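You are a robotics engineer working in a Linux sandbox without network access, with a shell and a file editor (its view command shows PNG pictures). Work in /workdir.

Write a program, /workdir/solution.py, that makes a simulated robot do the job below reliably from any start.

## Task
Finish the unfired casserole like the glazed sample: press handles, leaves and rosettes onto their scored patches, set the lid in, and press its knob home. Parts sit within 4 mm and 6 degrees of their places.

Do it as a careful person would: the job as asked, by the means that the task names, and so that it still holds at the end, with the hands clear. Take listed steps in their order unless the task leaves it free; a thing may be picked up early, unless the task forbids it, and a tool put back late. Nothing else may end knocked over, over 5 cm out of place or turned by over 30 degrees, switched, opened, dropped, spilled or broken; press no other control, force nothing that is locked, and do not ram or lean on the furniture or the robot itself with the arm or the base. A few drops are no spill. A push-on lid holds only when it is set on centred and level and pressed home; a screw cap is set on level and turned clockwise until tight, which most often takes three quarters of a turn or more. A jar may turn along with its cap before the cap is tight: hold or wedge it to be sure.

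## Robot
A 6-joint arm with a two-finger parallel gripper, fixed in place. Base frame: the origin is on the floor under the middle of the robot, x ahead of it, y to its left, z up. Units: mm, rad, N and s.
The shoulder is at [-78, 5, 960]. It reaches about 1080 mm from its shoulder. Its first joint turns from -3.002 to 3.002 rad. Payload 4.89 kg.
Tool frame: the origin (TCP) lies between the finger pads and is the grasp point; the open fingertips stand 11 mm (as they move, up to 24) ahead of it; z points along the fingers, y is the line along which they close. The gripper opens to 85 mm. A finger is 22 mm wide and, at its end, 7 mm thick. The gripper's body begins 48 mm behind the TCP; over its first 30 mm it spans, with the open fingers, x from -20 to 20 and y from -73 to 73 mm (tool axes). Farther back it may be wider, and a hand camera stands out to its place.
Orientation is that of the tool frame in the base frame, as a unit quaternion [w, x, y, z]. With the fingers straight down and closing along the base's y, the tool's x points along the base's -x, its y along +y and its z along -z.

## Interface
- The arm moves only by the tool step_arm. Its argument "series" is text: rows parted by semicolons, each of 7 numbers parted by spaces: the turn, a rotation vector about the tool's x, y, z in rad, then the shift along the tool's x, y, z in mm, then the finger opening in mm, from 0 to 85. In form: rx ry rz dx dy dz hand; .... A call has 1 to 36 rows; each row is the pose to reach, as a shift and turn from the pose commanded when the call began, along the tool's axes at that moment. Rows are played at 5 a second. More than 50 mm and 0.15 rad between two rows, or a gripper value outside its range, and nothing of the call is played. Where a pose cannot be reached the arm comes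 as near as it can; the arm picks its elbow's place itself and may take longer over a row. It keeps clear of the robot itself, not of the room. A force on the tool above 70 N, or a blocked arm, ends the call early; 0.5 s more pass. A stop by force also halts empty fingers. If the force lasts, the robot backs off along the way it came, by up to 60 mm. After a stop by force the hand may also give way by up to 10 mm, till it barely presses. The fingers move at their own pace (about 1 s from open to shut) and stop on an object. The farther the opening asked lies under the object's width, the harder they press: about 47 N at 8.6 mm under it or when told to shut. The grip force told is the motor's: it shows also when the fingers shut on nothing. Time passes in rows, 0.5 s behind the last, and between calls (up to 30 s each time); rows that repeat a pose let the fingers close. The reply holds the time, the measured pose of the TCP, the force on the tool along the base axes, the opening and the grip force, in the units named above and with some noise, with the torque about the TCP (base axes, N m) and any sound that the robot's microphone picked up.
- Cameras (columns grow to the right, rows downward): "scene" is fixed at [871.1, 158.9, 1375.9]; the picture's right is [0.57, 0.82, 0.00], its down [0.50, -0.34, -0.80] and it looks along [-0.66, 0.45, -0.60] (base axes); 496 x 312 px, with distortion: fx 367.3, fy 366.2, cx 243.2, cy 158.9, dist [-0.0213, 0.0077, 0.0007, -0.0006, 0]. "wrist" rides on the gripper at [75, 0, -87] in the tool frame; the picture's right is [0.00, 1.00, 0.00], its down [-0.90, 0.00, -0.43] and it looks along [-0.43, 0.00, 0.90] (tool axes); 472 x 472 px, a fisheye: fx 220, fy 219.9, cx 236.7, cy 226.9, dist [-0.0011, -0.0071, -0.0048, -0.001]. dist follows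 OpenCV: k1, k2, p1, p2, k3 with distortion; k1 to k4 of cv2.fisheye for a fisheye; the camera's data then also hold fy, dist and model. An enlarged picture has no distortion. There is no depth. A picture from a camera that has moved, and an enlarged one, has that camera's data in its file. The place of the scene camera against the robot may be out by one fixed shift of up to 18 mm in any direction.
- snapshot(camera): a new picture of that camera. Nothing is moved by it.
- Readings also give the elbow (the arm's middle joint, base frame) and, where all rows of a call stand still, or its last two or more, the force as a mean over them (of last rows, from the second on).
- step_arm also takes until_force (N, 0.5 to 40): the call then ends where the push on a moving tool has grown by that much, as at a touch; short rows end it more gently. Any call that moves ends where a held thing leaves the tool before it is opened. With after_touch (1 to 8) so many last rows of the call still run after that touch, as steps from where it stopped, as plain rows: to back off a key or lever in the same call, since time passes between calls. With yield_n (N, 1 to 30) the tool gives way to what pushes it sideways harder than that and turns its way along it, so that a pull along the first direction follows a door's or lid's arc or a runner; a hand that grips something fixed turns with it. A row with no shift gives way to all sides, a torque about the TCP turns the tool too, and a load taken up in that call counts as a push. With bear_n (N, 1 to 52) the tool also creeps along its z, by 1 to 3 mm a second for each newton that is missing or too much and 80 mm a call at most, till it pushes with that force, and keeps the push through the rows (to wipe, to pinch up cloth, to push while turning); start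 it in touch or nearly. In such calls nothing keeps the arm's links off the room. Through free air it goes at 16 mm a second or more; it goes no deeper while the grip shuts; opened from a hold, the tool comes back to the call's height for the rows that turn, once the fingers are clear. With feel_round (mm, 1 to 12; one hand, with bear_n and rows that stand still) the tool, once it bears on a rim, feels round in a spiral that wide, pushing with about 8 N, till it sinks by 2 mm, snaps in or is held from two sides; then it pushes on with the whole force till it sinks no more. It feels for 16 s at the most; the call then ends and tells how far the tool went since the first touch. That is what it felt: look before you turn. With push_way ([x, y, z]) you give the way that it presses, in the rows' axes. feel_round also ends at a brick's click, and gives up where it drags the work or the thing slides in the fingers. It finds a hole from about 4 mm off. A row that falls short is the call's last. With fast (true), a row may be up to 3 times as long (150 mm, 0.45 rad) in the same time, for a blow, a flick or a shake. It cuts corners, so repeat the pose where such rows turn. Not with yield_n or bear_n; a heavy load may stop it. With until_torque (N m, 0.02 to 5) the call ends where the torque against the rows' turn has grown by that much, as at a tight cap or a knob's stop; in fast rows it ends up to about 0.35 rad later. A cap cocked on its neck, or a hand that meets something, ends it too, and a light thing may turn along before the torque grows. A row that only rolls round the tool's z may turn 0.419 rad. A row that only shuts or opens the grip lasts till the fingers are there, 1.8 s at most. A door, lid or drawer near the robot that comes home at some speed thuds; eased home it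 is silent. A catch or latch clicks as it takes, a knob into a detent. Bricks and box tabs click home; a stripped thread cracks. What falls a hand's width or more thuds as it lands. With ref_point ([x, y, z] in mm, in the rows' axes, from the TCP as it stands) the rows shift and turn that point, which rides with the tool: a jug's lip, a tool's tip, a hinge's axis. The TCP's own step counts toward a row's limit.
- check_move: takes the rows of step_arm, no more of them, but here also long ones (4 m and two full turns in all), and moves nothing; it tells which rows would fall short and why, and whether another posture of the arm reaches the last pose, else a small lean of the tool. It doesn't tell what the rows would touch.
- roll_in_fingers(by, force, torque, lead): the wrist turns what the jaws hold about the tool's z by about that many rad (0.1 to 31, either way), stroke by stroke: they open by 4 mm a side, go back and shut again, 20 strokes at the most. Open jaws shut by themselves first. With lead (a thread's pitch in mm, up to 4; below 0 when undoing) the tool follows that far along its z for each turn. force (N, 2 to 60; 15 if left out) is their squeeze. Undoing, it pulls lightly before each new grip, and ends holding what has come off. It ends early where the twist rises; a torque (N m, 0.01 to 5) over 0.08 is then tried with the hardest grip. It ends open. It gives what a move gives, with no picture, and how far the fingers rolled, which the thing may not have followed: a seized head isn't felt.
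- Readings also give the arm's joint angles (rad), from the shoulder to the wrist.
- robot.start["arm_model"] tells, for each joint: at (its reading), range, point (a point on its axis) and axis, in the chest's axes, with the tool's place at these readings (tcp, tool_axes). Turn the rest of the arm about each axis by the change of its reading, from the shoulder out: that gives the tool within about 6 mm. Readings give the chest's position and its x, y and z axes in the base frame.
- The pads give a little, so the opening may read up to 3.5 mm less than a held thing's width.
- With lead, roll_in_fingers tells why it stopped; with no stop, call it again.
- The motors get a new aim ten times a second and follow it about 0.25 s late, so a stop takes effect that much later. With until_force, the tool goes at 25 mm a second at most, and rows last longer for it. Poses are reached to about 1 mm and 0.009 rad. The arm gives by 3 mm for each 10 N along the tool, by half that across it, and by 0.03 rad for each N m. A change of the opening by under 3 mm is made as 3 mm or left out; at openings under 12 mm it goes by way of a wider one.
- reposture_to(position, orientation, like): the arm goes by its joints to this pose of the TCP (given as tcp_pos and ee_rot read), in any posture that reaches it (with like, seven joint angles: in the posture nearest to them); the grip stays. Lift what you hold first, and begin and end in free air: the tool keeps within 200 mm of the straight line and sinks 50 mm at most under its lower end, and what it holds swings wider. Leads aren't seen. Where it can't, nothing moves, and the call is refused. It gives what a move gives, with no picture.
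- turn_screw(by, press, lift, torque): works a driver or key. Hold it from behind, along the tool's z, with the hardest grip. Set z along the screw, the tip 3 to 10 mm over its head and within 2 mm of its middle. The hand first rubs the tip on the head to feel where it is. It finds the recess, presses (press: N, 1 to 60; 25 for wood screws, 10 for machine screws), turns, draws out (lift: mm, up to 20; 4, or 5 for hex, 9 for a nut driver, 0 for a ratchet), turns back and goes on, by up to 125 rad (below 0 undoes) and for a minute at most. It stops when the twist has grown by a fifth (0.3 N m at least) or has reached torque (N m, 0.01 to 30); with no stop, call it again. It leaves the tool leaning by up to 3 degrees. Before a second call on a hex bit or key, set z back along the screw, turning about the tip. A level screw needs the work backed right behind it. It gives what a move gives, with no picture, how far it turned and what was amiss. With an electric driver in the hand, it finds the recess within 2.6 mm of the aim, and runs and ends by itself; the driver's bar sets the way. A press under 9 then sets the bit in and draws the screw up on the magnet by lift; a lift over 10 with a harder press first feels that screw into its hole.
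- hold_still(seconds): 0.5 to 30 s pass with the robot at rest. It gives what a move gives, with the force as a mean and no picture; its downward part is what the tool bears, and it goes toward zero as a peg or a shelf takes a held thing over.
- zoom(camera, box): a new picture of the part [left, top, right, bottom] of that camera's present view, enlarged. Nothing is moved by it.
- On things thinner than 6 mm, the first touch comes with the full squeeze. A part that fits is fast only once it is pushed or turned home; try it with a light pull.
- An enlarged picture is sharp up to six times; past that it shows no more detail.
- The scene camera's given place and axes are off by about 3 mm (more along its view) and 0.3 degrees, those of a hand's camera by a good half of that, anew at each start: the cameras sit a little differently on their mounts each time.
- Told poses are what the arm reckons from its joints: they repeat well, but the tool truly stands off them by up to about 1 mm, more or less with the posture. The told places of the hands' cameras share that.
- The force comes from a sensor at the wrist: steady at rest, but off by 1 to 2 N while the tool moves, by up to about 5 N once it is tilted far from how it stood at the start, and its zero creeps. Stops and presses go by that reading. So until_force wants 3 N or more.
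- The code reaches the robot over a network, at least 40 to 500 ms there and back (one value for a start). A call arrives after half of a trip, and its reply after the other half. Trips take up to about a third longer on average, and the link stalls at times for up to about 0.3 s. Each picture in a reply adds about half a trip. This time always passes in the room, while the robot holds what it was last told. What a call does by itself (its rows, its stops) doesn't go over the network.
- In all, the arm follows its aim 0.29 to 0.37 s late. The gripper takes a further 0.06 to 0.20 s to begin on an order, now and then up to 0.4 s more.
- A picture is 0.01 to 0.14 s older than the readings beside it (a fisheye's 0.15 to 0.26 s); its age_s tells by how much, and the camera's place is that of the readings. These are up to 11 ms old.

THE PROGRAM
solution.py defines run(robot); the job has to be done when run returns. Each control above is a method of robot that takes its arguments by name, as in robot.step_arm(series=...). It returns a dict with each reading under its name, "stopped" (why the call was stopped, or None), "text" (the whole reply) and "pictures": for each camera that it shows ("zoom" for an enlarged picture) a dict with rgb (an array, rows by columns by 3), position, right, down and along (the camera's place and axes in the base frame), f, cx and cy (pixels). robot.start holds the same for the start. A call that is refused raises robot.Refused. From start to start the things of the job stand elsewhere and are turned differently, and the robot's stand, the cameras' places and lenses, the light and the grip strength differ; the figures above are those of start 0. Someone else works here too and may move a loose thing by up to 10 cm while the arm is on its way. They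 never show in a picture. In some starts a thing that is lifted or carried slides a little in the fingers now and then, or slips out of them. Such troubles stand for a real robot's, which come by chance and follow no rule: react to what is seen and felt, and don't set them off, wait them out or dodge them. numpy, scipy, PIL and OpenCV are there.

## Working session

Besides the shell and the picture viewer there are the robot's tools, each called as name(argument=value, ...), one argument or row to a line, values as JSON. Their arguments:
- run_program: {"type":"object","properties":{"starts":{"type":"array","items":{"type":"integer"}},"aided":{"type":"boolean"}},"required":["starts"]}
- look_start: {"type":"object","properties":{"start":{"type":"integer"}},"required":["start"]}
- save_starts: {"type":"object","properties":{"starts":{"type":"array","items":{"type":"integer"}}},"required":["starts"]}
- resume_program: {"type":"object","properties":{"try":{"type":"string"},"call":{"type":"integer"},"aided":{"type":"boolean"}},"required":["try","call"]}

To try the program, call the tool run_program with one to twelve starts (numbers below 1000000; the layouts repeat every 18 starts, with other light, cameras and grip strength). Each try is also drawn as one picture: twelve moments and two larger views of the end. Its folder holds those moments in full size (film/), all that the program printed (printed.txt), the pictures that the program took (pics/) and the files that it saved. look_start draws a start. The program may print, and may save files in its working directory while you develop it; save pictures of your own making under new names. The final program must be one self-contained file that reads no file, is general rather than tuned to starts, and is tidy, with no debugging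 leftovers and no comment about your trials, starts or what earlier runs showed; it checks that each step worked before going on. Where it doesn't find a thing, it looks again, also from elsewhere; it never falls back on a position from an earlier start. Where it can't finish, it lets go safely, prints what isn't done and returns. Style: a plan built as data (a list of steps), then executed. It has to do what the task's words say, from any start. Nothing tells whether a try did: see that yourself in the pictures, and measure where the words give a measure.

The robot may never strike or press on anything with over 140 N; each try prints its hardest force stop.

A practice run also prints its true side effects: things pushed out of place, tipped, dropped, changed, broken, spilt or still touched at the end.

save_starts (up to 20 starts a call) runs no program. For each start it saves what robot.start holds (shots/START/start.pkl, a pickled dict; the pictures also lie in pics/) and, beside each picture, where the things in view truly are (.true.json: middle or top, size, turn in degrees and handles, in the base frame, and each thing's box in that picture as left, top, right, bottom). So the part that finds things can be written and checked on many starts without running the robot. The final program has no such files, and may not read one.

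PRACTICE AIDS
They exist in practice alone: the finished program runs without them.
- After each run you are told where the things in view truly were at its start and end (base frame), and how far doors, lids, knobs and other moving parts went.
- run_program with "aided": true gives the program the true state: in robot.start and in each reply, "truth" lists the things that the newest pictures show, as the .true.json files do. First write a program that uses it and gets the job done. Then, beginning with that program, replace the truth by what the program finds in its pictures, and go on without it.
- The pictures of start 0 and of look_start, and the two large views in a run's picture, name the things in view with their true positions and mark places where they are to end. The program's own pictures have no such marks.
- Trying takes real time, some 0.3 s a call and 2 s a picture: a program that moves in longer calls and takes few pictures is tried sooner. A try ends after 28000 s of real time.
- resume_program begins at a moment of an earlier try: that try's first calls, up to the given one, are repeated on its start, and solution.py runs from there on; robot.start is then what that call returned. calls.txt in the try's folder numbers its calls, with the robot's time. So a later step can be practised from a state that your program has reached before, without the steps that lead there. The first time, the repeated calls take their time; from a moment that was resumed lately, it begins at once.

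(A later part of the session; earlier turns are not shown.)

```bash
cd /workdir; wc -l src/*; cat src/d_job.py | sed -n 1,330p
```

```text
  254 src/a_base.py
  158 src/b_shapes.py
  248 src/c_sight.py
  857 src/d_job.py
 1517 total


# ---------------------------------------------------------------- the things and their places


@dataclass(frozen=True, eq=False)
class Kind:
    """A kind of loose thing, and how it is pinched when it stands upright."""
    name: str
    shape: Shape
    paint: str
    folds: int              # it looks the same this many ways round
    width: float            # across the pinch
    grip: float             # the opening asked to hold it
    ease: float             # the opening that frees it
    pinch: float            # the height of the pinch over its foot
    depth: float = 0        # how far the pinch lies behind the fingertips
    sway: float = 0         # how far it may tip sideways on its foot, in degrees
    swivel: float = 0       # how far it may turn between the pads, in degrees
    low: float = 0          # how far down its patch it is set, to keep the upper finger off the pot's neck
    mark: object = None     # a line that shows on its upper face alone
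    tips: tuple = (0,)      # by how many degrees it may lie tipped over
    topple: float = 50      # from how many degrees of tip it rights itself when it is let go

    @property
    def spare(self):
        """How much wider than a pinch the fingers open when it has fallen."""
        return max(self.ease - self.width, 7)

    def hold(self, lean):
        """The tool's pose in the thing's frame; the tool leans about the line along which the fingers close."""
        corner = max(0, 11 * np.sin(lean) - self.depth)
        pinch = pose((-corner, 0, self.pinch + corner), (0, lean, 0))
        return pinch @ frame(UP * (fingertips(self.width) - self.depth), -UP, (1, 0, 0))

    def stances(self):
        """The poses in which it may stand upright."""
        return turns(24 // self.folds if self.folds < ROUND else 1, 2 * np.pi / self.folds)

    def rests(self):
        """The poses in which it may lie."""
        return [turn @ rest for rest in map(self.shape.resting, self.tips) for turn in turns(12)]

    def middle(self, T):
        return apply(T, UP * self.shape.height / 2)

    def face_up(self, view, T):
        return self.mark is None or marked(view, T, self.mark)


def turns(count, whole=2 * np.pi):
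    return [pose(turn=UP * whole * i / count) for i in range(count)]


ROUND = 12
HANDLES = Kind("handle", HANDLE, "clay", 2, width=11.2, grip=8.4, ease=15.4, pinch=25, depth=13, sway=4, swivel=0.7,
               tips=(0, 95), topple=9)
LEAVES = Kind("leaf", LEAF, "green", 2, width=16.8, grip=14, ease=22, pinch=2.2, swivel=2, mark=VEIN,
              tips=(0, 90, 180))
ROSETTES = Kind("rosette", ROSETTE, "white", 8, width=24, grip=21, ease=27.4, pinch=2.8, swivel=3, low=0.7,
                mark=BOSS, tips=(0, 90, 180))
LIDS = Kind("lid", LID, "clay", ROUND, width=15.6, grip=0, ease=36, pinch=25, mark=STUB, tips=(0, 70, 154), topple=75)
KNOBS = Kind("knob", KNOB, "clay", ROUND, width=37.2, grip=0, ease=56, pinch=20, depth=10, tips=(0, 70, 180), topple=15)


def arch_pinch(along, about):
    """A pinch across a handle's arch, at an angle along the arch and an angle about it."""
    spoke = np.array([np.cos(along), 0, np.sin(along)])
    way = np.sin(about) * spoke + (0, np.cos(about), 0)
    return 3.5 * UP + spoke * (21.2 - 2.3 * np.sin(about) ** 2), way, 11.4 + 4 * np.sin(about), 25 + 35 * np.sin(about)


def rim_pinch(spoke):
    """A pinch of the lid's rim by its two faces, in this direction from its middle."""
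    return 54.3 * spoke + 3.8 * UP, unit(0.47 * spoke + UP), 13, 80


# Where a fallen thing may be pinched: the middle of the pinch, its direction, its width and how slippery it is.
PINCHES = {HANDLES: [(1.5 * UP, level(0), 57.5, 50), *(arch_pinch(along, about) for along in rad([45, 90, 135])
                                                 for about in rad(np.arange(0, 180, 15)))],
           LEAVES: [(4 * UP, level(0), 32, 60), (4 * UP, level(np.pi / 2), 16.8, 15), (4 * UP, UP, 8.3, 10)],
           ROSETTES: [(4 * UP, UP, 10, 20), *((4 * UP, way, 24, 15) for way in level(rad(np.arange(0, 180, 22.5))))],
           LIDS: [*((29 * UP, way, 15.6, 20) for way in level(rad(np.arange(0, 180, 30)))),
                  *map(rim_pinch, level(rad(np.arange(0, 360, 15))))],
           KNOBS: [(20 * UP, way, 37.2, 40) for way in level(rad(np.arange(0, 180, 15)))]}

# By how many degrees the hand may lean to pinch a fallen thing.
LEANS = (0, 15, -15, 30, -30, 44, -44, 52, -52, 60, -60)
# Where on the pads the middle of a pinch may lie: aside, and behind the fingertips.
PADS = ((0, 5), (0, 2), (6, 4), (-6, 4), (8, 2), (-8, 2), (9, 1), (-9, 1))

BAT_HEIGHT = 8.2
LID_SEAT = pose(UP * 116)
KNOB_SEAT = pose(UP * 23)


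def offset(seat, T):
    """How far a thing is off its seat: shifts in mm and turns in degrees, in the seat's axes."""
    return np.r_[apply(inv(seat), T[:3, 3]), np.degrees(turn_of(inv(seat) @ T))]


def laid_on(seat, T):
    """T brought down onto the plane of the seat, keeping its sideways tip and its turn."""
    x, y, _, tip, _, turn = offset(seat, T)
    return seat @ pose((x, y, 0), rad([tip, 0, turn]))


def lean_of(T):
    """How many degrees a pose's z axis is from straight down."""
    return np.degrees(np.arccos(np.clip(-T[2, 2], -1, 1)))


def lean_limit(up):
    """How many degrees the hand may lean when this direction in it is to point up: more with its camera on top."""
    return 44 + 16 * max(np.cos(bearing(up)), 0)


def downward(place):
    """Straight down; or down and outward, at a place too far for that."""
    return max(norm(place[:2]) - PLUMB_REACH, 0) / 200 * level(bearing(place)) - UP


def way_out(tool):
    """Poses that take the hand back and up from a pose, and then stand it straight."""
    way = [moved(tool @ pose(-back * UP), up * UP) for back, up in ((10, 2), (25, 8), (40, 20), (40, 45))]
    return [*way, frame(way[-1][:3, 3], downward(way[-1][:3, 3]), np.cross(UP, tool[:3, 1]))]


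# ---------------------------------------------------------------- the job


class Job:
    """What is known of the bench, and the actions that the plan's steps are made of."""

    def __init__(self, robot):
        self.robot, self.arm = robot, Arm(robot)
        self.eye, self.chance = Eye(robot, self.arm), np.random.default_rng(0)
        self.pot = None         # the pot's pose
        self.slab = None        # the slab's pose
        self.sample = []        # the shape and the pose of the glazed sample on its plinth, if it is near
        self.bench = None       # the bench's colour
        self.haunts = {}        # for each kind, where to look for it first
        self.misses = []        # the places at which the fingers went for a thing in vain
        self.failed = []        # the tool's poses at pinches that failed
        self.sought = None      # the kind that the present step is about
        self.held = None        # the kind of what is in the fingers
        self.way = []           # the poses through which it was carried
        self.begun = []         # the steps that were begun, each time anew
        self.placed = set()     # the steps whose things were left on their seats

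    # ---- finding

    def survey(self):
        """Find the pot and the slab, and where the other things are likely to be."""
        scene = self.robot.start["pictures"]["scene"]
        eye, along = np.array(scene["position"]), np.array(scene["along"])
        aim = eye + along * (BENCH - eye[2]) / along[2]
        for centre in [aim, *(aim + 200 * level(rad(np.arange(0, 360, 90))))]:
            self.arm.travel(self.eye.stand(centre, 510), hand=85)
            view = self.eye.whole()
            self.bench = bench_colour(view, centre)
            clay, slate = view.paint("clay", self.bench), view.paint("slate", self.bench)
            pots = search(view, POT_HULL, clay, turns(1), disc(centre, 450, 6))
            slabs = search(view, SLAB, slate, turns(36, np.pi), disc(centre, 450, 8))
            note("survey", [round(s, 2) for s, _ in pots[:2] + slabs[:2]])  #D
            if not pots or not slabs or pots[0][0] < 0.6:
                continue
            pot, self.slab = pots[0][1], fit([view], SLAB, slabs[0][1], (8, 8, 0, 0, 0, 4))
            if match(view, SLAB, self.slab, [(POT_HULL, pot)]) < 0.6:
                continue
            for kind in (HANDLES, LEAVES, ROSETTES):
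                self.haunts[kind] = [self.slab[:3, 3]]
            places = self.open_places(view, pot, disc(pot[:3, 3], 420, 3))
            for kind in (LIDS, KNOBS):
                self.haunts[kind] = [T[:3, 3] for _, T in search(view, kind.shape, clay, turns(1), places)[:2]]
                note("  ", kind.name, *(p[:2] for p in self.haunts[kind]))  #D
            if self.measure_pot(pot):
                return self.find_sample()
        raise Trouble("the casserole and the slab were not found")

    def measure_pot(self, pot):
        """Fix the pot's pose, and the camera's true place on the hand, from several sides."""
        self.arm.travel(self.eye.stand(pot[:3, 3], 400))
        view = self.eye.zoom(apply(pot, UP * 70), 135)
        spots = [(view.paint(step.kind.paint, self.bench), step.kind.middle(step.seat)) for step in self.placed]
        pot = facing(view, fit([view], POT, pot, (8, 8, 0, 0, 0, 0)), spots)
        views = [self.look_at_pot(pot, degrees) for degrees in (-50, 0, 50)]
        terms = np.vstack([np.hstack([np.eye(3)[:, :2], -view.tool[:3, :3]]) for view in views])
        for spread in ((4, 4, 4, 0, 0, 2), (1.5, 1.5, 1.5, 0, 0, 1)):
            views = [View(view.picture, view.tool, view.opening, self.eye.mount) for view in views]
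            fits = [fit([view], POT, pot, spread) for view in views]
            places = np.concatenate([T[:3, 3] - UP * BENCH for T in fits])
            x, y, *shift = np.linalg.lstsq(terms, places, rcond=None)[0]
            pot = pose((x, y, BENCH), UP * bearing(sum(T[:3, 0] for T in fits)))
            self.eye.mount = self.eye.mount + shift
        note("pot", pot[:2, 3], np.degrees(bearing(pot[:3, 0])), "mount", self.eye.mount, [round(match(view, POT, T), 2) for view, T in zip(views, fits)])  #D
        if min(match(view, POT, T) for view, T in zip(views, fits)) < 0.6 or norm(self.eye.mount) > 15:
            self.eye.mount = np.zeros(3)
            return False
        self.pot = pot
        return True

    def find_sample(self):
        """Look past the pot for the glazed sample, which the arm has to keep off."""
        for degrees in (50, 0, -50):
            self.look_at_pot(self.pot, degrees)
            view, places = self.eye.whole(), disc(self.pot[:3, 3], 500, 10)
            for _, guess in search(view, SAMPLE, view.paint("glaze", self.bench), turns(1), places, least=0.15):
                seen = fit([view], SAMPLE, guess, (12, 12, 0, 0, 0, 0))
                note("sample", apply(inv(self.pot), seen[:3, 3])[:2], match(view, SAMPLE, seen))  #D
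                if match(view, SAMPLE, seen) > 0.5 and norm((seen - self.pot)[:3, 3]) > 220:
                    self.sample = [(SAMPLE_HULL, frame(seen[:3, 3], UP, self.pot[:3, 0]))]
                    return

    def look_at_pot(self, pot, degrees):
        """A view of the whole pot from above and from this side of its front."""
        front, middle = bearing(pot[:3, 0]), apply(pot, UP * 100)
        side = unit(level(front + rad(degrees)) + 1.45 * UP)
        if self.arm.aim[2, 3] < BENCH + 135:
            self.arm.move(self.arm.above(self.arm.aim))
        self.arm.move(self.eye.stand(middle, 270, side, level(front - 0.8 * rad(degrees))), hand=85)
        return self.eye.zoom(middle, 135)

    def track_pot(self, view, covers=()):
        """Follow the pot, which slides a little under a push."""
        pot = fit([view], POT, self.pot, (3, 3, 0, 0, 0, 1.5), covers)
        self.pot = pot if match(view, POT, pot, covers) > 0.5 else None
        if self.pot is None:
            raise Trouble("the casserole is not where it was")

    def open_places(self, view, pot, places):
        """These places set down on the slab, the bat or the bench, without those that the pot hides."""
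        on_slab = (abs(apply(inv(self.slab), places)[:, :2]) < (85, 120)).all(1)
        on_bat = norm(apply(inv(pot), places)[:, :2], axis=1) < 110
        places = np.column_stack([places[:, :2], BENCH + SLAB.height * on_slab + BAT_HEIGHT * on_bat])
        return places[~POT_HULL.hides(apply(inv(pot), places + 10 * UP), apply(inv(pot), view.eye))]

    def sees(self, view, kind, T, covers=(), least=0.58):
        """Whether the view shows the outline and the colour of such a thing at pose T."""
        edges = match(view, kind.shape, T, covers)
        paint = filled(view, kind.shape, T, view.paint(kind.paint, self.bench, shaded=True), covers)
        view.picture["log"]["seen"] = edges, paint  #D
        return edges > least and paint > 0.3

    def look_from(self, side, place, radius):
        """A view of a place from this side, or None where the arm does not get there."""
        for distance in (400, 320, 250):
            with suppress(OutOfReach):
                tool = self.eye.stand(place, distance, side)
                if self.room(tool, 85) > 25:
                    self.arm.travel(tool, hand=85)
                    return self.eye.zoom(place, radius)
        return None

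    def slants(self, place):
        """Sides from which a place is seen aslant, past the pot and not from beyond."""
        sides = unit(level(bearing(place - self.pot[:3, 3]) + rad([45, -45, 0, 90, -90, 135, -135, 180])) + 1.1 * UP)
        return [side for side in sides if side @ self.arm.outward(place) < 0.3
                and not POT.hides(apply(inv(self.pot), [place]), apply(inv(self.pot), place + 400 * side))[0]]

    def look_for(self, kind, centre, side):
        """A loose thing of this kind near a place: its pose and whether it stands upright, or None."""
        wide = self.look_from(side, centre, 195)
        if wide is None:
            return None
        paint, places = wide.paint(kind.paint, self.bench), self.open_places(wide, self.pot, disc(centre, 195, 2.5))
        for _, guess in search(wide, kind.shape, paint, kind.stances(), places):
            view = self.eye.zoom(kind.middle(guess), kind.shape.radius + 25)
            thing = fit([view], kind.shape, guess, (3, 3, 0, 0, 0, 8 * (kind.folds < ROUND)))
            if kind.face_up(view, thing) and self.sees(view, kind, thing, least=0.85) and not self.missed(thing):
                note("  ", "found", kind.name, thing[:3, 3], np.degrees(bearing(thing[:3, 0])))  #D
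                return thing, True
        guesses = search(wide, kind.shape, paint, kind.rests(), places, least=0.12)
        spots = [np.r_[kind.middle(T)[:2], lowest(T, kind.shape.points)] for _, T in guesses]
        if kind.folds == ROUND and norm((centre - self.pot[:3, 3])[:2]) < 90:
            spots.insert(0, np.r_[centre[:2], BENCH + 125])
        for spot, view in [(spot, self.eye.zoom(spot, kind.shape.radius + 35)) for spot in spots]:
            thing = self.locate(kind, spot, view)
            if thing is not None and self.missed(thing) < 6:
                upright = lean_of(thing) > 176 and kind.face_up(view, thing) and not self.missed(thing)
                return frame(thing[:3, 3], UP, thing[:3, 0]) if upright else thing, upright
        return None

    def missed(self, thing):
        """How often the fingers have gone for something at this pose in vain."""
        return sum(norm(thing[:3, 3] - miss) < 8 for miss in self.misses)

    def locate(self, kind, spot, view):
        """The pose of a thing that lies anyhow near a spot, from a view of it and two more; None if it isn't there."""
        shape, covers, views = kind.shape, self.solids(), [view]

        def refit(T, across, up, tilt):
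            return fit(views, shape, T, (across, across, up, tilt, tilt, tilt), covers, pose(kind.middle(T)))

        def merit(T):
            marks = [marked(v, T, kind.mark) for v in views
                     if kind.mark is not None and unit(v.eye - T[:3, 3]) @ T[:3, 2] > 0.3]
            edges = np.mean([match(v, shape, T, covers) for v in views])
            buried = np.mean(self.gaps(apply(T, shape.points[::20])) < -3.5)
            return edges - 1.5 * buried + 0.2 * any(marks) - 0.1 * bool(marks)

        guesses = [moved(rest, spot + self.chance.normal(0, shape.radius / 5, 3) * (1, 1, 0))
                   for rest in kind.rests() * (6 // len(kind.tips))]
        guesses = [refit(T, shape.radius / 4, 0, 15) for T in guesses]
        guesses = [T for T in guesses if self.sees(view, kind, T, covers, least=0.65)]
        if not guesses:
            return None
        middle = kind.middle(max(guesses, key=merit))
        others = (self.look_from(side, middle, shape.radius + 30) for side in self.slants(middle))
        views += islice(filter(None, others), 2)
        thing = refit(max((refit(T, 2, 6, 12) for T in guesses), key=merit), 1, 1, 4)
        note("  ", "locate", kind.name, kind.middle(thing), np.degrees(np.arccos(thing[2, 2])), merit(thing), [match(v, shape, thing, covers) for v in views])  #D
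        sure = len(views) > 1 and merit(thing) > 0.7 and self.sees(view, kind, thing, covers)
        return self.settled(kind, thing) if sure else None

    def settled(self, kind, thing):
        """The thing brought to rest on the bench, the bat or the slab, if it nearly does."""
        lift = min(BENCH + np.array([0, BAT_HEIGHT, SLAB.height]) - lowest(thing, kind.shape.points), key=abs)
        return moved(thing, lift * UP) if abs(lift) < 3 else thing

    def find(self, kind):
        """Look for a loose thing of this kind where it is likely to be, then all round the pot."""
        foot, sides = self.pot[:3, 3], level(bearing(self.pot[:3, 0]) + rad([0, 60, -60, 120, -120]))
        looks = [(centre, UP) for centre in (*self.haunts[kind], *(foot + 220 * sides))]
        looks += [(foot + 100 * side, unit(side + UP)) for side in sides[:3]]
        for centre, side in looks:
            found = self.look_for(kind, centre, side)
            if found:
                return found
        raise Lost(f"no loose {kind.name} was found")
```

```bash
cd /workdir; cat src/a_base.py
```

```text
"""Finish the unfired casserole: press on handles, leaves and rosettes, set the lid in, press its knob home.

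Lengths are in mm, angles in rad unless said otherwise, and poses are 4 x 4 matrices in the base frame.
"""
from contextlib import suppress
from dataclasses import dataclass, replace
from itertools import islice, product

import cv2
import numpy as np
from scipy import ndimage
from scipy.spatial.transform import Rotation

# ---------------------------------------------------------------- geometry

UP = np.array([0.0, 0.0, 1.0])
inv = np.linalg.inv
norm = np.linalg.norm
rad = np.radians


def unit(v):
    v = np.asarray(v, float)
    return v / norm(v, axis=-1, keepdims=True)


def level(angle):
    """Level unit vector(s) with this bearing."""
    return np.stack([np.cos(angle), np.sin(angle), np.zeros_like(angle, float)], -1)


def bearing(v):
    return np.arctan2(v[1], v[0])


def wrap(angle, period=2 * np.pi):
    return (angle + period / 2) % period - period / 2


def pose(place=(0, 0, 0), turn=(0, 0, 0)):
    T = np.eye(4)
    T[:3, :3], T[:3, 3] = Rotation.from_rotvec(turn).as_matrix(), place
    return T


def frame(place, z, x):
    """The pose at place with this z axis, and its x axis as near to x as can be."""
    z = unit(z)
    y = unit(np.cross(z, x))
    T = pose(place)
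    T[:3, :3] = np.column_stack([np.cross(y, z), y, z])
    return T


def moved(T, shift):
    return pose(shift) @ T


def at_height(T, z):
    return moved(T, UP * (z - T[2, 3]))


def apply(T, points):
    return np.asarray(points) @ T[:3, :3].T + T[:3, 3]


def lowest(T, points):
    return apply(T, points)[:, 2].min()


def turn_of(T):
    return Rotation.from_matrix(T[:3, :3]).as_rotvec()


# ---------------------------------------------------------------- arm

BENCH = 740
CLEAR_HEIGHT = BENCH + 315
LINK_RADIUS = 62
PLUMB_REACH = 890       # how far out the arm reaches with its fingers straight down


class Trouble(Exception):
    """A step did not work out; it may be tried again."""


class Slipped(Trouble):
    """The held thing has left the fingers."""


class OutOfReach(Trouble):
    """The arm cannot get to a pose."""


class Lost(Trouble):
    """A thing is nowhere to be seen."""


class Arm:
    """Moves the tool through poses, and knows which poses it can reach."""

    def __init__(self, robot):
        self.robot = robot
        start, model = robot.start, robot.start["arm_model"]
        chest = pose(start["chest position"])
        chest[:3, :3] = np.transpose(start["chest axes"])
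        self.joints = [i for i, axis in enumerate(model["axis"]) if norm(axis) > 0.5]
        self.zero = np.array(model["at"])[self.joints]
        self.limits = np.array(model["range"])[self.joints]
        self.points = apply(chest, model["point"])[self.joints]
        self.axes = unit(np.array(model["axis"])[self.joints] @ chest[:3, :3].T)
        self.home = chest @ frame(model["tcp"], model["tool_axes"][2], model["tool_axes"][0])
        self.read(start)
        self.aim, self.hand, self.rest = self.tool, 85.0, self.force

    def read(self, reply):
        w, x, y, z = reply["ee_rot"]
        self.tool = pose(reply["tcp_pos"], Rotation.from_quat([x, y, z, w]).as_rotvec())
        self.angles = np.array(reply["joint angles"])[self.joints]
        self.force = np.array(reply.get("mean force", reply["force"]))
        self.width, self.squeeze = reply["grip_width"], reply["finger_force"]

    def outward(self, place):
        """The level direction from the robot to a place."""
        return level(bearing(place - self.points[0]))

    def forward(self, angles):
        """The tool's pose at these joint angles, and the joints' axes and places."""
        T, axes, points = np.eye(4), [], []
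        for axis, point, angle in zip(self.axes, self.points, angles - self.zero):
            axes.append(T[:3, :3] @ axis)
            points.append(apply(T, point))
            T = T @ pose(point, axis * angle) @ pose(-point)
        return T @ self.home, np.array(axes), np.array(points)

    def solve(self, goal, spare=0.02):
        """Joint angles for a pose in the arm's present posture, with some roll of the wrist to spare; or None."""
        angles = self.angles.copy()
        for _ in range(50):
            T, axes, points = self.forward(angles)
            error = np.r_[goal[:3, 3] - T[:3, 3], 300 * turn_of(goal @ inv(T))]
            if norm(error) < 0.3:
                angles[-1] = wrap(angles[-1])
                return angles if abs(angles[-1]) < self.limits[-1, 1] - spare else None
            jacobian = np.hstack([np.cross(axes, T[:3, 3] - points), 300 * axes]).T
            step = np.linalg.solve(jacobian.T @ jacobian + 25 * np.eye(6), jacobian.T @ error)
            angles += step / max(1, abs(step).max() / 0.35)
            angles[:-1] = np.clip(angles[:-1], *self.limits[:-1].T)
        return None

    def reaches(self, *goals, spare=15):
        """Whether all these poses can be reached, with some reach to spare."""
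        return all(self.solve(moved(T, self.outward(T[:3, 3]) * extra), 0.3) is not None
                   for T in goals for extra in (spare, 0))

    def links(self, goal):
        """Points along the middle of the forearm and the wrist, with the tool at a pose that it reaches."""
        points = self.forward(self.solve(goal))[2]
        return np.linspace(points[2:-1], points[3:], 15).reshape(-1, 3)

    def play(self, poses, hand=None, **options):
        """One step_arm call through these poses, with one opening or one for each; gives its reply."""
        openings = np.broadcast_to(self.hand if hand is None else hand, len(poses))
        steps = [inv(self.aim) @ T for T in poses]
        rows = (" ".join(f"{v:.4f}" for v in (*turn_of(S), *S[:3, 3], opening)) for S, opening in zip(steps, openings))
        reply = self.robot.step_arm(series=";".join(rows), **options)
        self.read(reply)
        self.aim, self.hand = self.tool if reply["stopped"] or "bear_n" in options else poses[-1], openings[-1]
        if "left the tool" in (reply["stopped"] or ""):
            raise Slipped("it slipped out of the fingers")
        return reply

    def still(self, rows=4, hand=None, **options):
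        return self.play([self.aim] * rows, hand, **options)

    def path(self, goals, step):
        """Rows along straight lines through the goals; wide turns go the way that the joints allow."""
        rows, last, angles = [], self.aim, self.angles
        for goal in goals:
            turn = turn_of(inv(last) @ goal)
            count = int(np.ceil(max(norm(goal[:3, 3] - last[:3, 3]) / step, norm(turn) / 0.12, 1)))
            ends = self.solve(goal)
            if ends is None and count > 4:
                raise OutOfReach("a pose is out of reach")
            ends = angles if ends is None else ends
            by_joints = abs(ends - angles).max() > 0.4
            if by_joints:
                count = max(count, int(np.ceil(abs(ends - angles).sum() / 0.1)))
            for share in np.arange(1, count) / count:
                T = self.forward(angles + (ends - angles) * share)[0] if by_joints else last @ pose(turn=turn * share)
                T[:3, 3] = last[:3, 3] + (goal[:3, 3] - last[:3, 3]) * share
                rows.append(T)
            rows.append(goal)
            last, angles = goal, ends
        return rows

    def move(self, *goals, hand=None, step=40, touch=None):
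        """Go through the goals. With touch (N) it stops at a contact, and tells whether there was one."""
        rows = self.path(goals, step) + [goals[-1]]
        options = {"until_force": touch} if touch else {}
        for first in range(0, len(rows), 36):
            stopped = self.play(rows[first:first + 36], hand, **options)["stopped"]
            if stopped and touch:
                return True
            if stopped:
                raise Trouble(f"the arm was stopped: {stopped}")
        miss = self.tool[:3, 3] - self.aim[:3, 3]
        if norm(miss) > 6:
            self.aim = self.tool
            raise OutOfReach("the arm fell short")
        self.aim = moved(self.aim, miss / 2)
        return False

    def travel(self, goal, hand=None):
        """Go to a pose by way of a height that clears everything on the bench."""
        self.move(self.above(self.aim), self.above(goal), goal, hand=hand)

    def above(self, T):
        """A pose over T at the travelling height, drawn in toward the robot as far as its reach demands."""
        raised = at_height(T, max(T[2, 3], CLEAR_HEIGHT))
        options = (moved(raised, -pull * self.outward(T[:3, 3])) for pull in range(0, 200, 20))
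        return next((option for option in options if self.reaches(option, spare=5)), T)

    def withdraw(self, shift, hand=None, step=15):
        """Take the opened fingers off a thing, which may be told as the thing leaving them."""
        goal = moved(self.aim, shift)
        with suppress(OutOfReach):
            try:
                self.move(goal, hand=hand, step=step)
            except Slipped:
                self.move(goal, step=step)

    def feel(self, way, depth, force, step):
        """Go this way, by depth at most, till the tool bears lightly on something; gives the pose of the touch."""
        self.still(3)
        self.rest, goal = self.force, moved(self.aim, way * depth)
        while self.move(goal, step=step, touch=force):
            touch = self.aim
            self.play([moved(touch, way)] * 3)
            if self.push(way) > 1:
                return touch
            if (goal - self.aim)[:3, 3] @ way < 0:
                break
        raise Trouble("it met nothing where it was to touch")

    def push(self, way):
        """How much harder the tool pushes this way than before it last felt for something."""
        return (self.rest - self.force) @ way

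    def bear(self, way, force):
        """Creep on from a touch, by a few mm at most, till the tool pushes with this force."""
        for _ in range(6):
            if self.push(way) < force:
                self.play([moved(self.aim, way / 2)] * 3)
```

```bash
cd /workdir; cat src/c_sight.py; cat tmp/load.py; cat tmp/rock.py | head -40
```

```text
# ---------------------------------------------------------------- sight


def sample(image, pixels):
    """Image values at an array (..., 2) of pixel places; zero outside."""
    count = pixels.size // 2
    places = np.zeros((count // 1024 + 1, 1024, 2), np.float32)
    places.reshape(-1, 2)[:count] = pixels.reshape(-1, 2)
    values = cv2.remap(image, places, None, cv2.INTER_LINEAR).reshape(-1, *image.shape[2:])
    return values[:count].reshape(pixels.shape[:-1] + image.shape[2:])


def blur(image, sigma):
    return cv2.GaussianBlur(image, (0, 0), sigma) if sigma else image


class View:
    """A picture of the hand camera, with the camera's pose and the hand's state."""

    def __init__(self, picture, tool, opening, mount):
        self.picture, self.tool, self.opening = picture, tool, opening
        self.camera = pose(picture["position"] + tool[:3, :3] @ mount)
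        self.camera[:3, :3] = np.column_stack([picture["right"], picture["down"], picture["along"]])
        self.eye = self.camera[:3, 3]
        red, green, blue = np.log(np.moveaxis(picture["rgb"].astype(np.float32), -1, 0) + 12)
        self.colour = np.dstack([green, red - green, green - blue])
        self.fields = {}

    def project(self, points):
        p, c = self.picture, (points - self.eye) @ self.camera[:3, :3]
        side = np.hypot(c[..., 0], c[..., 1]) + 1e-9
        if p.get("model") == "fisheye":
            angle = np.arctan2(side, c[..., 2])
            scale = angle * np.polyval([*p["dist"][::-1], 1], angle ** 2) / side
        else:
            scale = 1 / np.maximum(c[..., 2], 1e-3)
        return c[..., :2] * scale[..., None] * (p["f"], p.get("fy", p["f"])) + (p["cx"], p["cy"])

    def shows(self, points):
        """Which points are in the picture and not behind the gripper."""
        pixels, (rows, columns) = self.project(points), self.colour.shape[:2]
        inside = ((pixels > 4) & (pixels < (columns - 5, rows - 5))).all(-1)
        inside &= unit(points - self.eye) @ self.camera[:3, 2] > 0.45
        eye, ends = apply(inv(self.tool), self.eye), apply(inv(self.tool), points)
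        for x in np.linspace(-12, 12, 5):
            share = (eye[0] - x) / np.maximum(eye[0] - ends[..., 0], 1e-3)
            side = abs(eye[1] + share * (ends[..., 1] - eye[1])) - self.opening / 2
            back = fingertips(self.opening) + 1 - (eye[2] + share * (ends[..., 2] - eye[2]))
            inside &= (share > 1) | (back < 0) | ((back < 55) & ((side < -1) | (side > 10 + 0.7 * back)))
        return inside

    def edges(self, sigma):
        """The field of edges, evened in strength, as the cosine and sine of twice their direction."""
        if not self.fields:
            colour = blur(self.colour * np.float32((1, 2, 1.5)), 1.0)
            dy, dx = np.gradient(colour, axis=(0, 1))
            xx, yy, xy = (dx * dx).sum(-1), (dy * dy).sum(-1), (dx * dy).sum(-1)
            self.fields[0] = np.dstack([xx - yy, 2 * xy]) / (2 * blur(xx + yy, 3) + 0.012 ** 2)[..., None]
        if sigma not in self.fields:
            self.fields[sigma] = blur(self.fields[0], sigma)
        return self.fields[sigma]

    def paint(self, name, bench, shaded=False):
        """How well each pixel has the colour of this name, from 0 to 1, given the colour of the bench."""
        light, red, yellow = np.moveaxis(self.colour - np.float32(bench), -1, 0)
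        grey = ramp(yellow, 0.25, 0.12) * ramp(abs(red), 0.22, 0.12)
        return {"clay": ramp(yellow, 0.08, 0.28) * ramp(red, -0.06, 0.03) * ramp(red, 0.42, 0.3),
                "glaze": ramp(red, 0.25, 0.4),
                "green": ramp(red, -0.06, -0.22),
                "white": grey if shaded else grey * ramp(light, -0.45, 0.3),
                "slate": grey * ramp(light, -0.25, -0.55) * ramp(light, -1.8, -1.3)}[name]

    def grain(self, place):
        """The size of a pixel at a place, in mm."""
        return norm(place - self.eye) / self.picture["f"]

    def outline(self, shape, T, covers=()):
        """The outline of a shape at pose T as seen here: points (shape's frame), pixels, outward directions."""
        eye = apply(inv(T), self.eye)
        points, normals = shape.outline(eye, 5 * self.grain(T[:3, 3]))
        seen = self.shows(apply(T, points))
        for other, place in covers:
            seen &= ~other.hides(apply(inv(place) @ T, points), apply(inv(place), self.eye))
        points, normals = points[seen], normals[seen]
        pixels = self.project(apply(T, points))
        along = self.project(apply(T, points + 0.1 * np.cross(normals, unit(points - eye)))) - pixels
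        outward = self.project(apply(T, points + 0.1 * normals)) - pixels
        across = unit(along[:, ::-1] * (1, -1) + 1e-12)
        return points, pixels, across * np.sign((across * outward).sum(1))[:, None]


def ramp(values, low, high):
    return np.clip((values - low) / (high - low), 0, 1)


def disc(centre, radius, step):
    """A level grid of places round centre."""
    marks = np.arange(-radius, radius + step / 2, step)
    grid = np.stack(np.meshgrid(marks, marks, [0]), -1).reshape(-1, 3)
    return centre + grid[norm(grid, axis=1) <= radius]


def search(view, shape, paint, stances, places, least=0.2):
    """Scores and poses (a stance at a place) where the paint fills the shape's outline and ends there, best first."""
    middles = places + apply(stances[0], UP * shape.height / 2)
    reach = int(shape.radius / view.grain(places.mean(0))) | 1
    in_sight = view.shows(middles[:, None] + shape.radius / 2 * level(rad([0, 120, 240]))).any(1)
    places = places[in_sight & (sample(cv2.blur(paint, (reach, reach)), view.project(middles)) > 0.12)]
    tiles = np.floor(5 * unit(places - view.eye)) @ (1, 1e2, 1e4)
    scores = np.zeros((len(stances), len(places)))
    for tile in np.unique(tiles):
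        here = places[tiles == tile]
        margin = max(1.5, shape.radius / 20, 1.3 * view.grain(here[0]))
        for row, stance in zip(scores, stances):
            points, normals = shape.outline(apply(inv(stance), view.eye - here.mean(0)), shape.radius / 5)
            inner, outer = (sample(paint, view.project(here[:, None] + apply(stance, points + normals * side)))
                            for side in (-margin, margin))
            row[tiles == tile] = (inner - outer).mean(1)
    best, scores, found = scores.argmax(0), scores.max(0), []
    while scores.max(initial=0) > least and len(found) < 5:
        i = scores.argmax()
        found.append((scores[i], moved(stances[best[i]], places[i])))
        scores[norm(places - places[i], axis=1) < max(13, shape.radius / 3)] = 0
    return found


def bench_colour(view, centre):
    """The commonest colour among the lighter and greyer places round centre."""
    places = disc(centre, 330, 8)
    colours = sample(view.colour, view.project(places[view.shows(places)]))
    colours = colours[colours[:, 0] > np.percentile(colours[:, 0], 35)]
    tint = colours[:, 1] + colours[:, 2]
    colour = np.median(colours[tint < np.percentile(tint, 25) + 0.12], 0)
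    for _ in range(3):
        colour = np.median(colours[norm((colours - colour) * (1, 3, 2), axis=1) < 0.25], 0)
    return colour


def doubled(directions):
    x, y = directions.T
    return np.float32(np.column_stack([x * x - y * y, 2 * x * y]))


def fit(views, shape, guess, spread, covers=(), axes=None):
    """The pose near guess that best lays the shape's outline on the edges in the views.

    spread tells how far the guess may be out, along (mm) and about (degrees) the axes, which default to its own.
    """
    rng, scale = np.random.default_rng(0), np.r_[spread[:3], rad(spread[3:])]
    axes, freedoms = guess if axes is None else axes, np.diag(scale)[scale > 0]

    def placed(change):
        return axes @ pose(*np.split(change @ freedoms, 2)) @ inv(axes) @ guess

    def scorer(view, start, sigma):
        points, pixels, outward = view.outline(shape, placed(start), covers)
        slopes = [100 * (view.project(apply(placed(start + d), points)) - pixels) for d in 0.01 * np.eye(len(start))]
        return lambda changes: np.tensordot(
            sample(view.edges(sigma), pixels + np.tensordot(changes - start, slopes, 1)), doubled(outward))

    best, scatter, count = np.zeros(len(freedoms)), np.eye(len(freedoms)), 2000
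    for sigma in (5, 2.5, 1.2, 0):
        scorers = [scorer(view, best, sigma) for view in views]
        for _ in range(3):
            changes = np.vstack([best, rng.multivariate_normal(best, scatter, count)])
            scores = sum(score(changes) for score in scorers)
            elite = changes[np.argsort(0.01 * max(scores.max(), 1) * (changes ** 2).sum(1) - scores)[:20]]
            best, count = elite[0], 300
            scatter = 0.25 * scatter + (elite - best).T @ (elite - best) / len(elite)
    return placed(best)


def match(view, shape, T, covers=()):
    """The share of the shape's outline that lies on an edge."""
    _, pixels, outward = view.outline(shape, T, covers)
    near = pixels + outward * np.arange(-1, 2)[:, None, None]
    return ((sample(view.edges(0), near) * doubled(outward)).sum(-1).max(0) > 0.4).sum() / max(len(pixels), 20)


def filled(view, shape, T, paint, covers=()):
    """How well the paint fills the shape's outline."""
    _, pixels, outward = view.outline(shape, T, covers)
    return sample(paint, pixels - outward * 2.5 / view.grain(T[:3, 3])).sum() / max(len(pixels), 20)


def marked(view, T, line):
    """Whether a line on the thing at pose T is seen."""
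    pixels = view.project(apply(T, line))
    along, shifts = unit(np.gradient(pixels, axis=0)), disc(np.zeros(3), 1.2, 0.2)[:, None, :2] / view.grain(T[:3, 3])
    view.picture.setdefault("log", {})["mark"] = -(sample(view.edges(1.2), pixels + shifts) * doubled(along)).sum(-1).mean(1).min()  #D
    return (sample(view.edges(1.2), pixels + shifts) * doubled(along)).sum(-1).mean(1).min() < -0.22


def fit_in_gap(view, shape, guess, covers):
    """The pose, shifted level from guess, at which the shape stands out best from the dark gap round it."""
    points, _, outward = view.outline(shape, guess, covers)
    shifts, step = disc(np.zeros(3), 4, 0.2), outward * 0.6 / view.grain(guess[:3, 3])
    pixels, light = view.project(apply(guess, points) + shifts[:, None]), blur(view.colour[..., 0], 1)
    return moved(guess, shifts[(sample(light, pixels - step) - sample(light, pixels + step)).sum(1).argmax()])


def facing(view, pot, spots):
    """The pot, turned so that its scored patches and these spots (a paint and a place on it) lie as in the view."""
    rings = np.array([apply(seat, ring) for seat, ring, _ in POT.patches])

    def misfit(T):
        pixels = view.project(apply(T, rings))
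        along = unit(np.roll(pixels, 1, 1) - np.roll(pixels, -1, 1)).reshape(-1, 2)
        painted = sum(sample(paint, view.project(apply(T, place))) for paint, place in spots)
        return (sample(view.edges(1.2), pixels.reshape(-1, 2)) * doubled(along)).sum() - 60 * painted
    return min((pot @ pose(turn=UP * angle) for angle in rad(np.arange(360))), key=misfit)


class Eye:
    """Takes pictures with the hand camera. mount is how far the camera truly sits from its told place."""

    def __init__(self, robot, arm):
        self.robot, self.arm, self.mount = robot, arm, np.zeros(3)
        self.first = self.view(robot.start["pictures"]["wrist"])

    def view(self, picture):
        LOG.append(dict(picture, tool=self.arm.tool, w=self.arm.width, mount=self.mount, fits=[], tag=tag()))  #D
        picture["log"] = LOG[-1]  #D
        return View(picture, self.arm.tool, self.arm.width, self.mount)

    def whole(self):
        return self.view(self.robot.snapshot(camera="wrist")["pictures"]["wrist"])

    def zoom(self, place, radius):
        """An enlarged picture of what lies within radius of a place."""
        first = self.first
        place = apply(first.tool @ inv(self.arm.tool), place)
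        half = np.clip(np.arctan(radius / norm(place - first.eye)) * first.picture["f"], 40, 200)
        middle = np.clip(first.project(place), half, np.array(first.colour.shape[1::-1]) - half)
        box = np.r_[middle - half, middle + half].astype(int).tolist()
        return self.view(self.robot.zoom(camera="wrist", box=box)["pictures"]["zoom"])

    def stand(self, place, distance, side=UP, x=None):
        """A pose of the tool from which a place is seen from this side, or from as near to it as the arm reaches."""
        outward, offset = self.arm.outward(place), apply(inv(self.first.tool), self.first.eye)
        for lean in np.arange(0, 1, 0.15):
            back = unit(side - lean * outward)
            T = frame(place + back * distance, -back, -outward if x is None else x) @ pose(-offset)
            if self.arm.reaches(T):
                return T
        raise OutOfReach("a place to look from is out of reach")
import sys,pickle,glob,re,types,json
src=''.join(open(f'/workdir/src/{f}.py').read() for f in ('a_base','b_shapes','c_sight','d_job'))
src='\n'.join(l for l in src.split('\n') if not l.endswith('#D') or '"mark"' in l)
M=types.ModuleType('M'); sys.modules['M']=M; exec(src,M.__dict__); globals().update({k:v for k,v in M.__dict__.items() if not k.startswith('__')})
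np.set_printoptions(precision=2,suppress=True,linewidth=200)
def V(l): return View(dict(l,rgb=cv2.imdecode(l['rgb'],1)),l['tool'],l['w'],l['mount'])
def runs(s): return sorted(sum((glob.glob(f'/workdir/runs/{r}_*') for r in s.split(',')),[]))
from load import *
import time
POTS={0:None}
def mk(s):
    class R: start=pickle.load(open(f'/workdir/shots/{s}/start.pkl','rb'))
    j=Job(R)
    r=[r for r in runs('093,087') if int(r.split('start')[1])%18==s][0]
    L=pickle.load(open(r+'/log.pkl','rb'))
    j.slab=[f for f in L[1]['fits'] if f[0]=='SLAB'][0][1]
    x,y,a=map(float,re.search(r'^pot ([-\d.]+),([-\d.]+) ([-\d.]+)',open(r+'/notes.txt').read(),re.M).groups())
    j.pot=pose((x,y,BENCH),UP*rad(a)); j.placed=set(PLAN[:6]); j.sample=[(SAMPLE_HULL,j.pot@pose((-325,-122,0)))]
    j.arm.angles=j.arm.solve(j.eye.stand(j.slab[:3,3],400)); return j
if __name__=='__main__':
  j=mk(13); place=apply(j.slab,UP*25)
  for stub in (np.array([194,927,740.]),np.array([166,953,740.]),np.array([274,851,740.])):
    out=j.arm.outward(stub)
    for d in (0,40,-40,80,-80,120,-120):
        side=level(bearing(out)+rad(d)); t=time.time()
        tools=[frame(stub + 42 * side, lean * out - UP, -out) for lean in (0, 0.3, 0.6)]
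        strokes=[[moved(T @ pose(-fingertips(0) * UP), up * UP) for up in range(75, 0, -14)] for T in tools]
        rest=frame(stub, -UP - side / 2, side) @ pose(-UP * LID.height)
        g=list(j.grips(LIDS,rest))
        print(stub[:2],d,[(j.is_free(s),j.arm.reaches(*s,*way_out(s[0]),spare=5)) for s in strokes],len(g),sum(j.arm.reaches(x[1],spare=5) for x in g[::8]),sum(j.reaches(x[1]) for x in g[::8]),j.plan_regrasp(LIDS,rest,place) is not None,round(time.time()-t,1))
```

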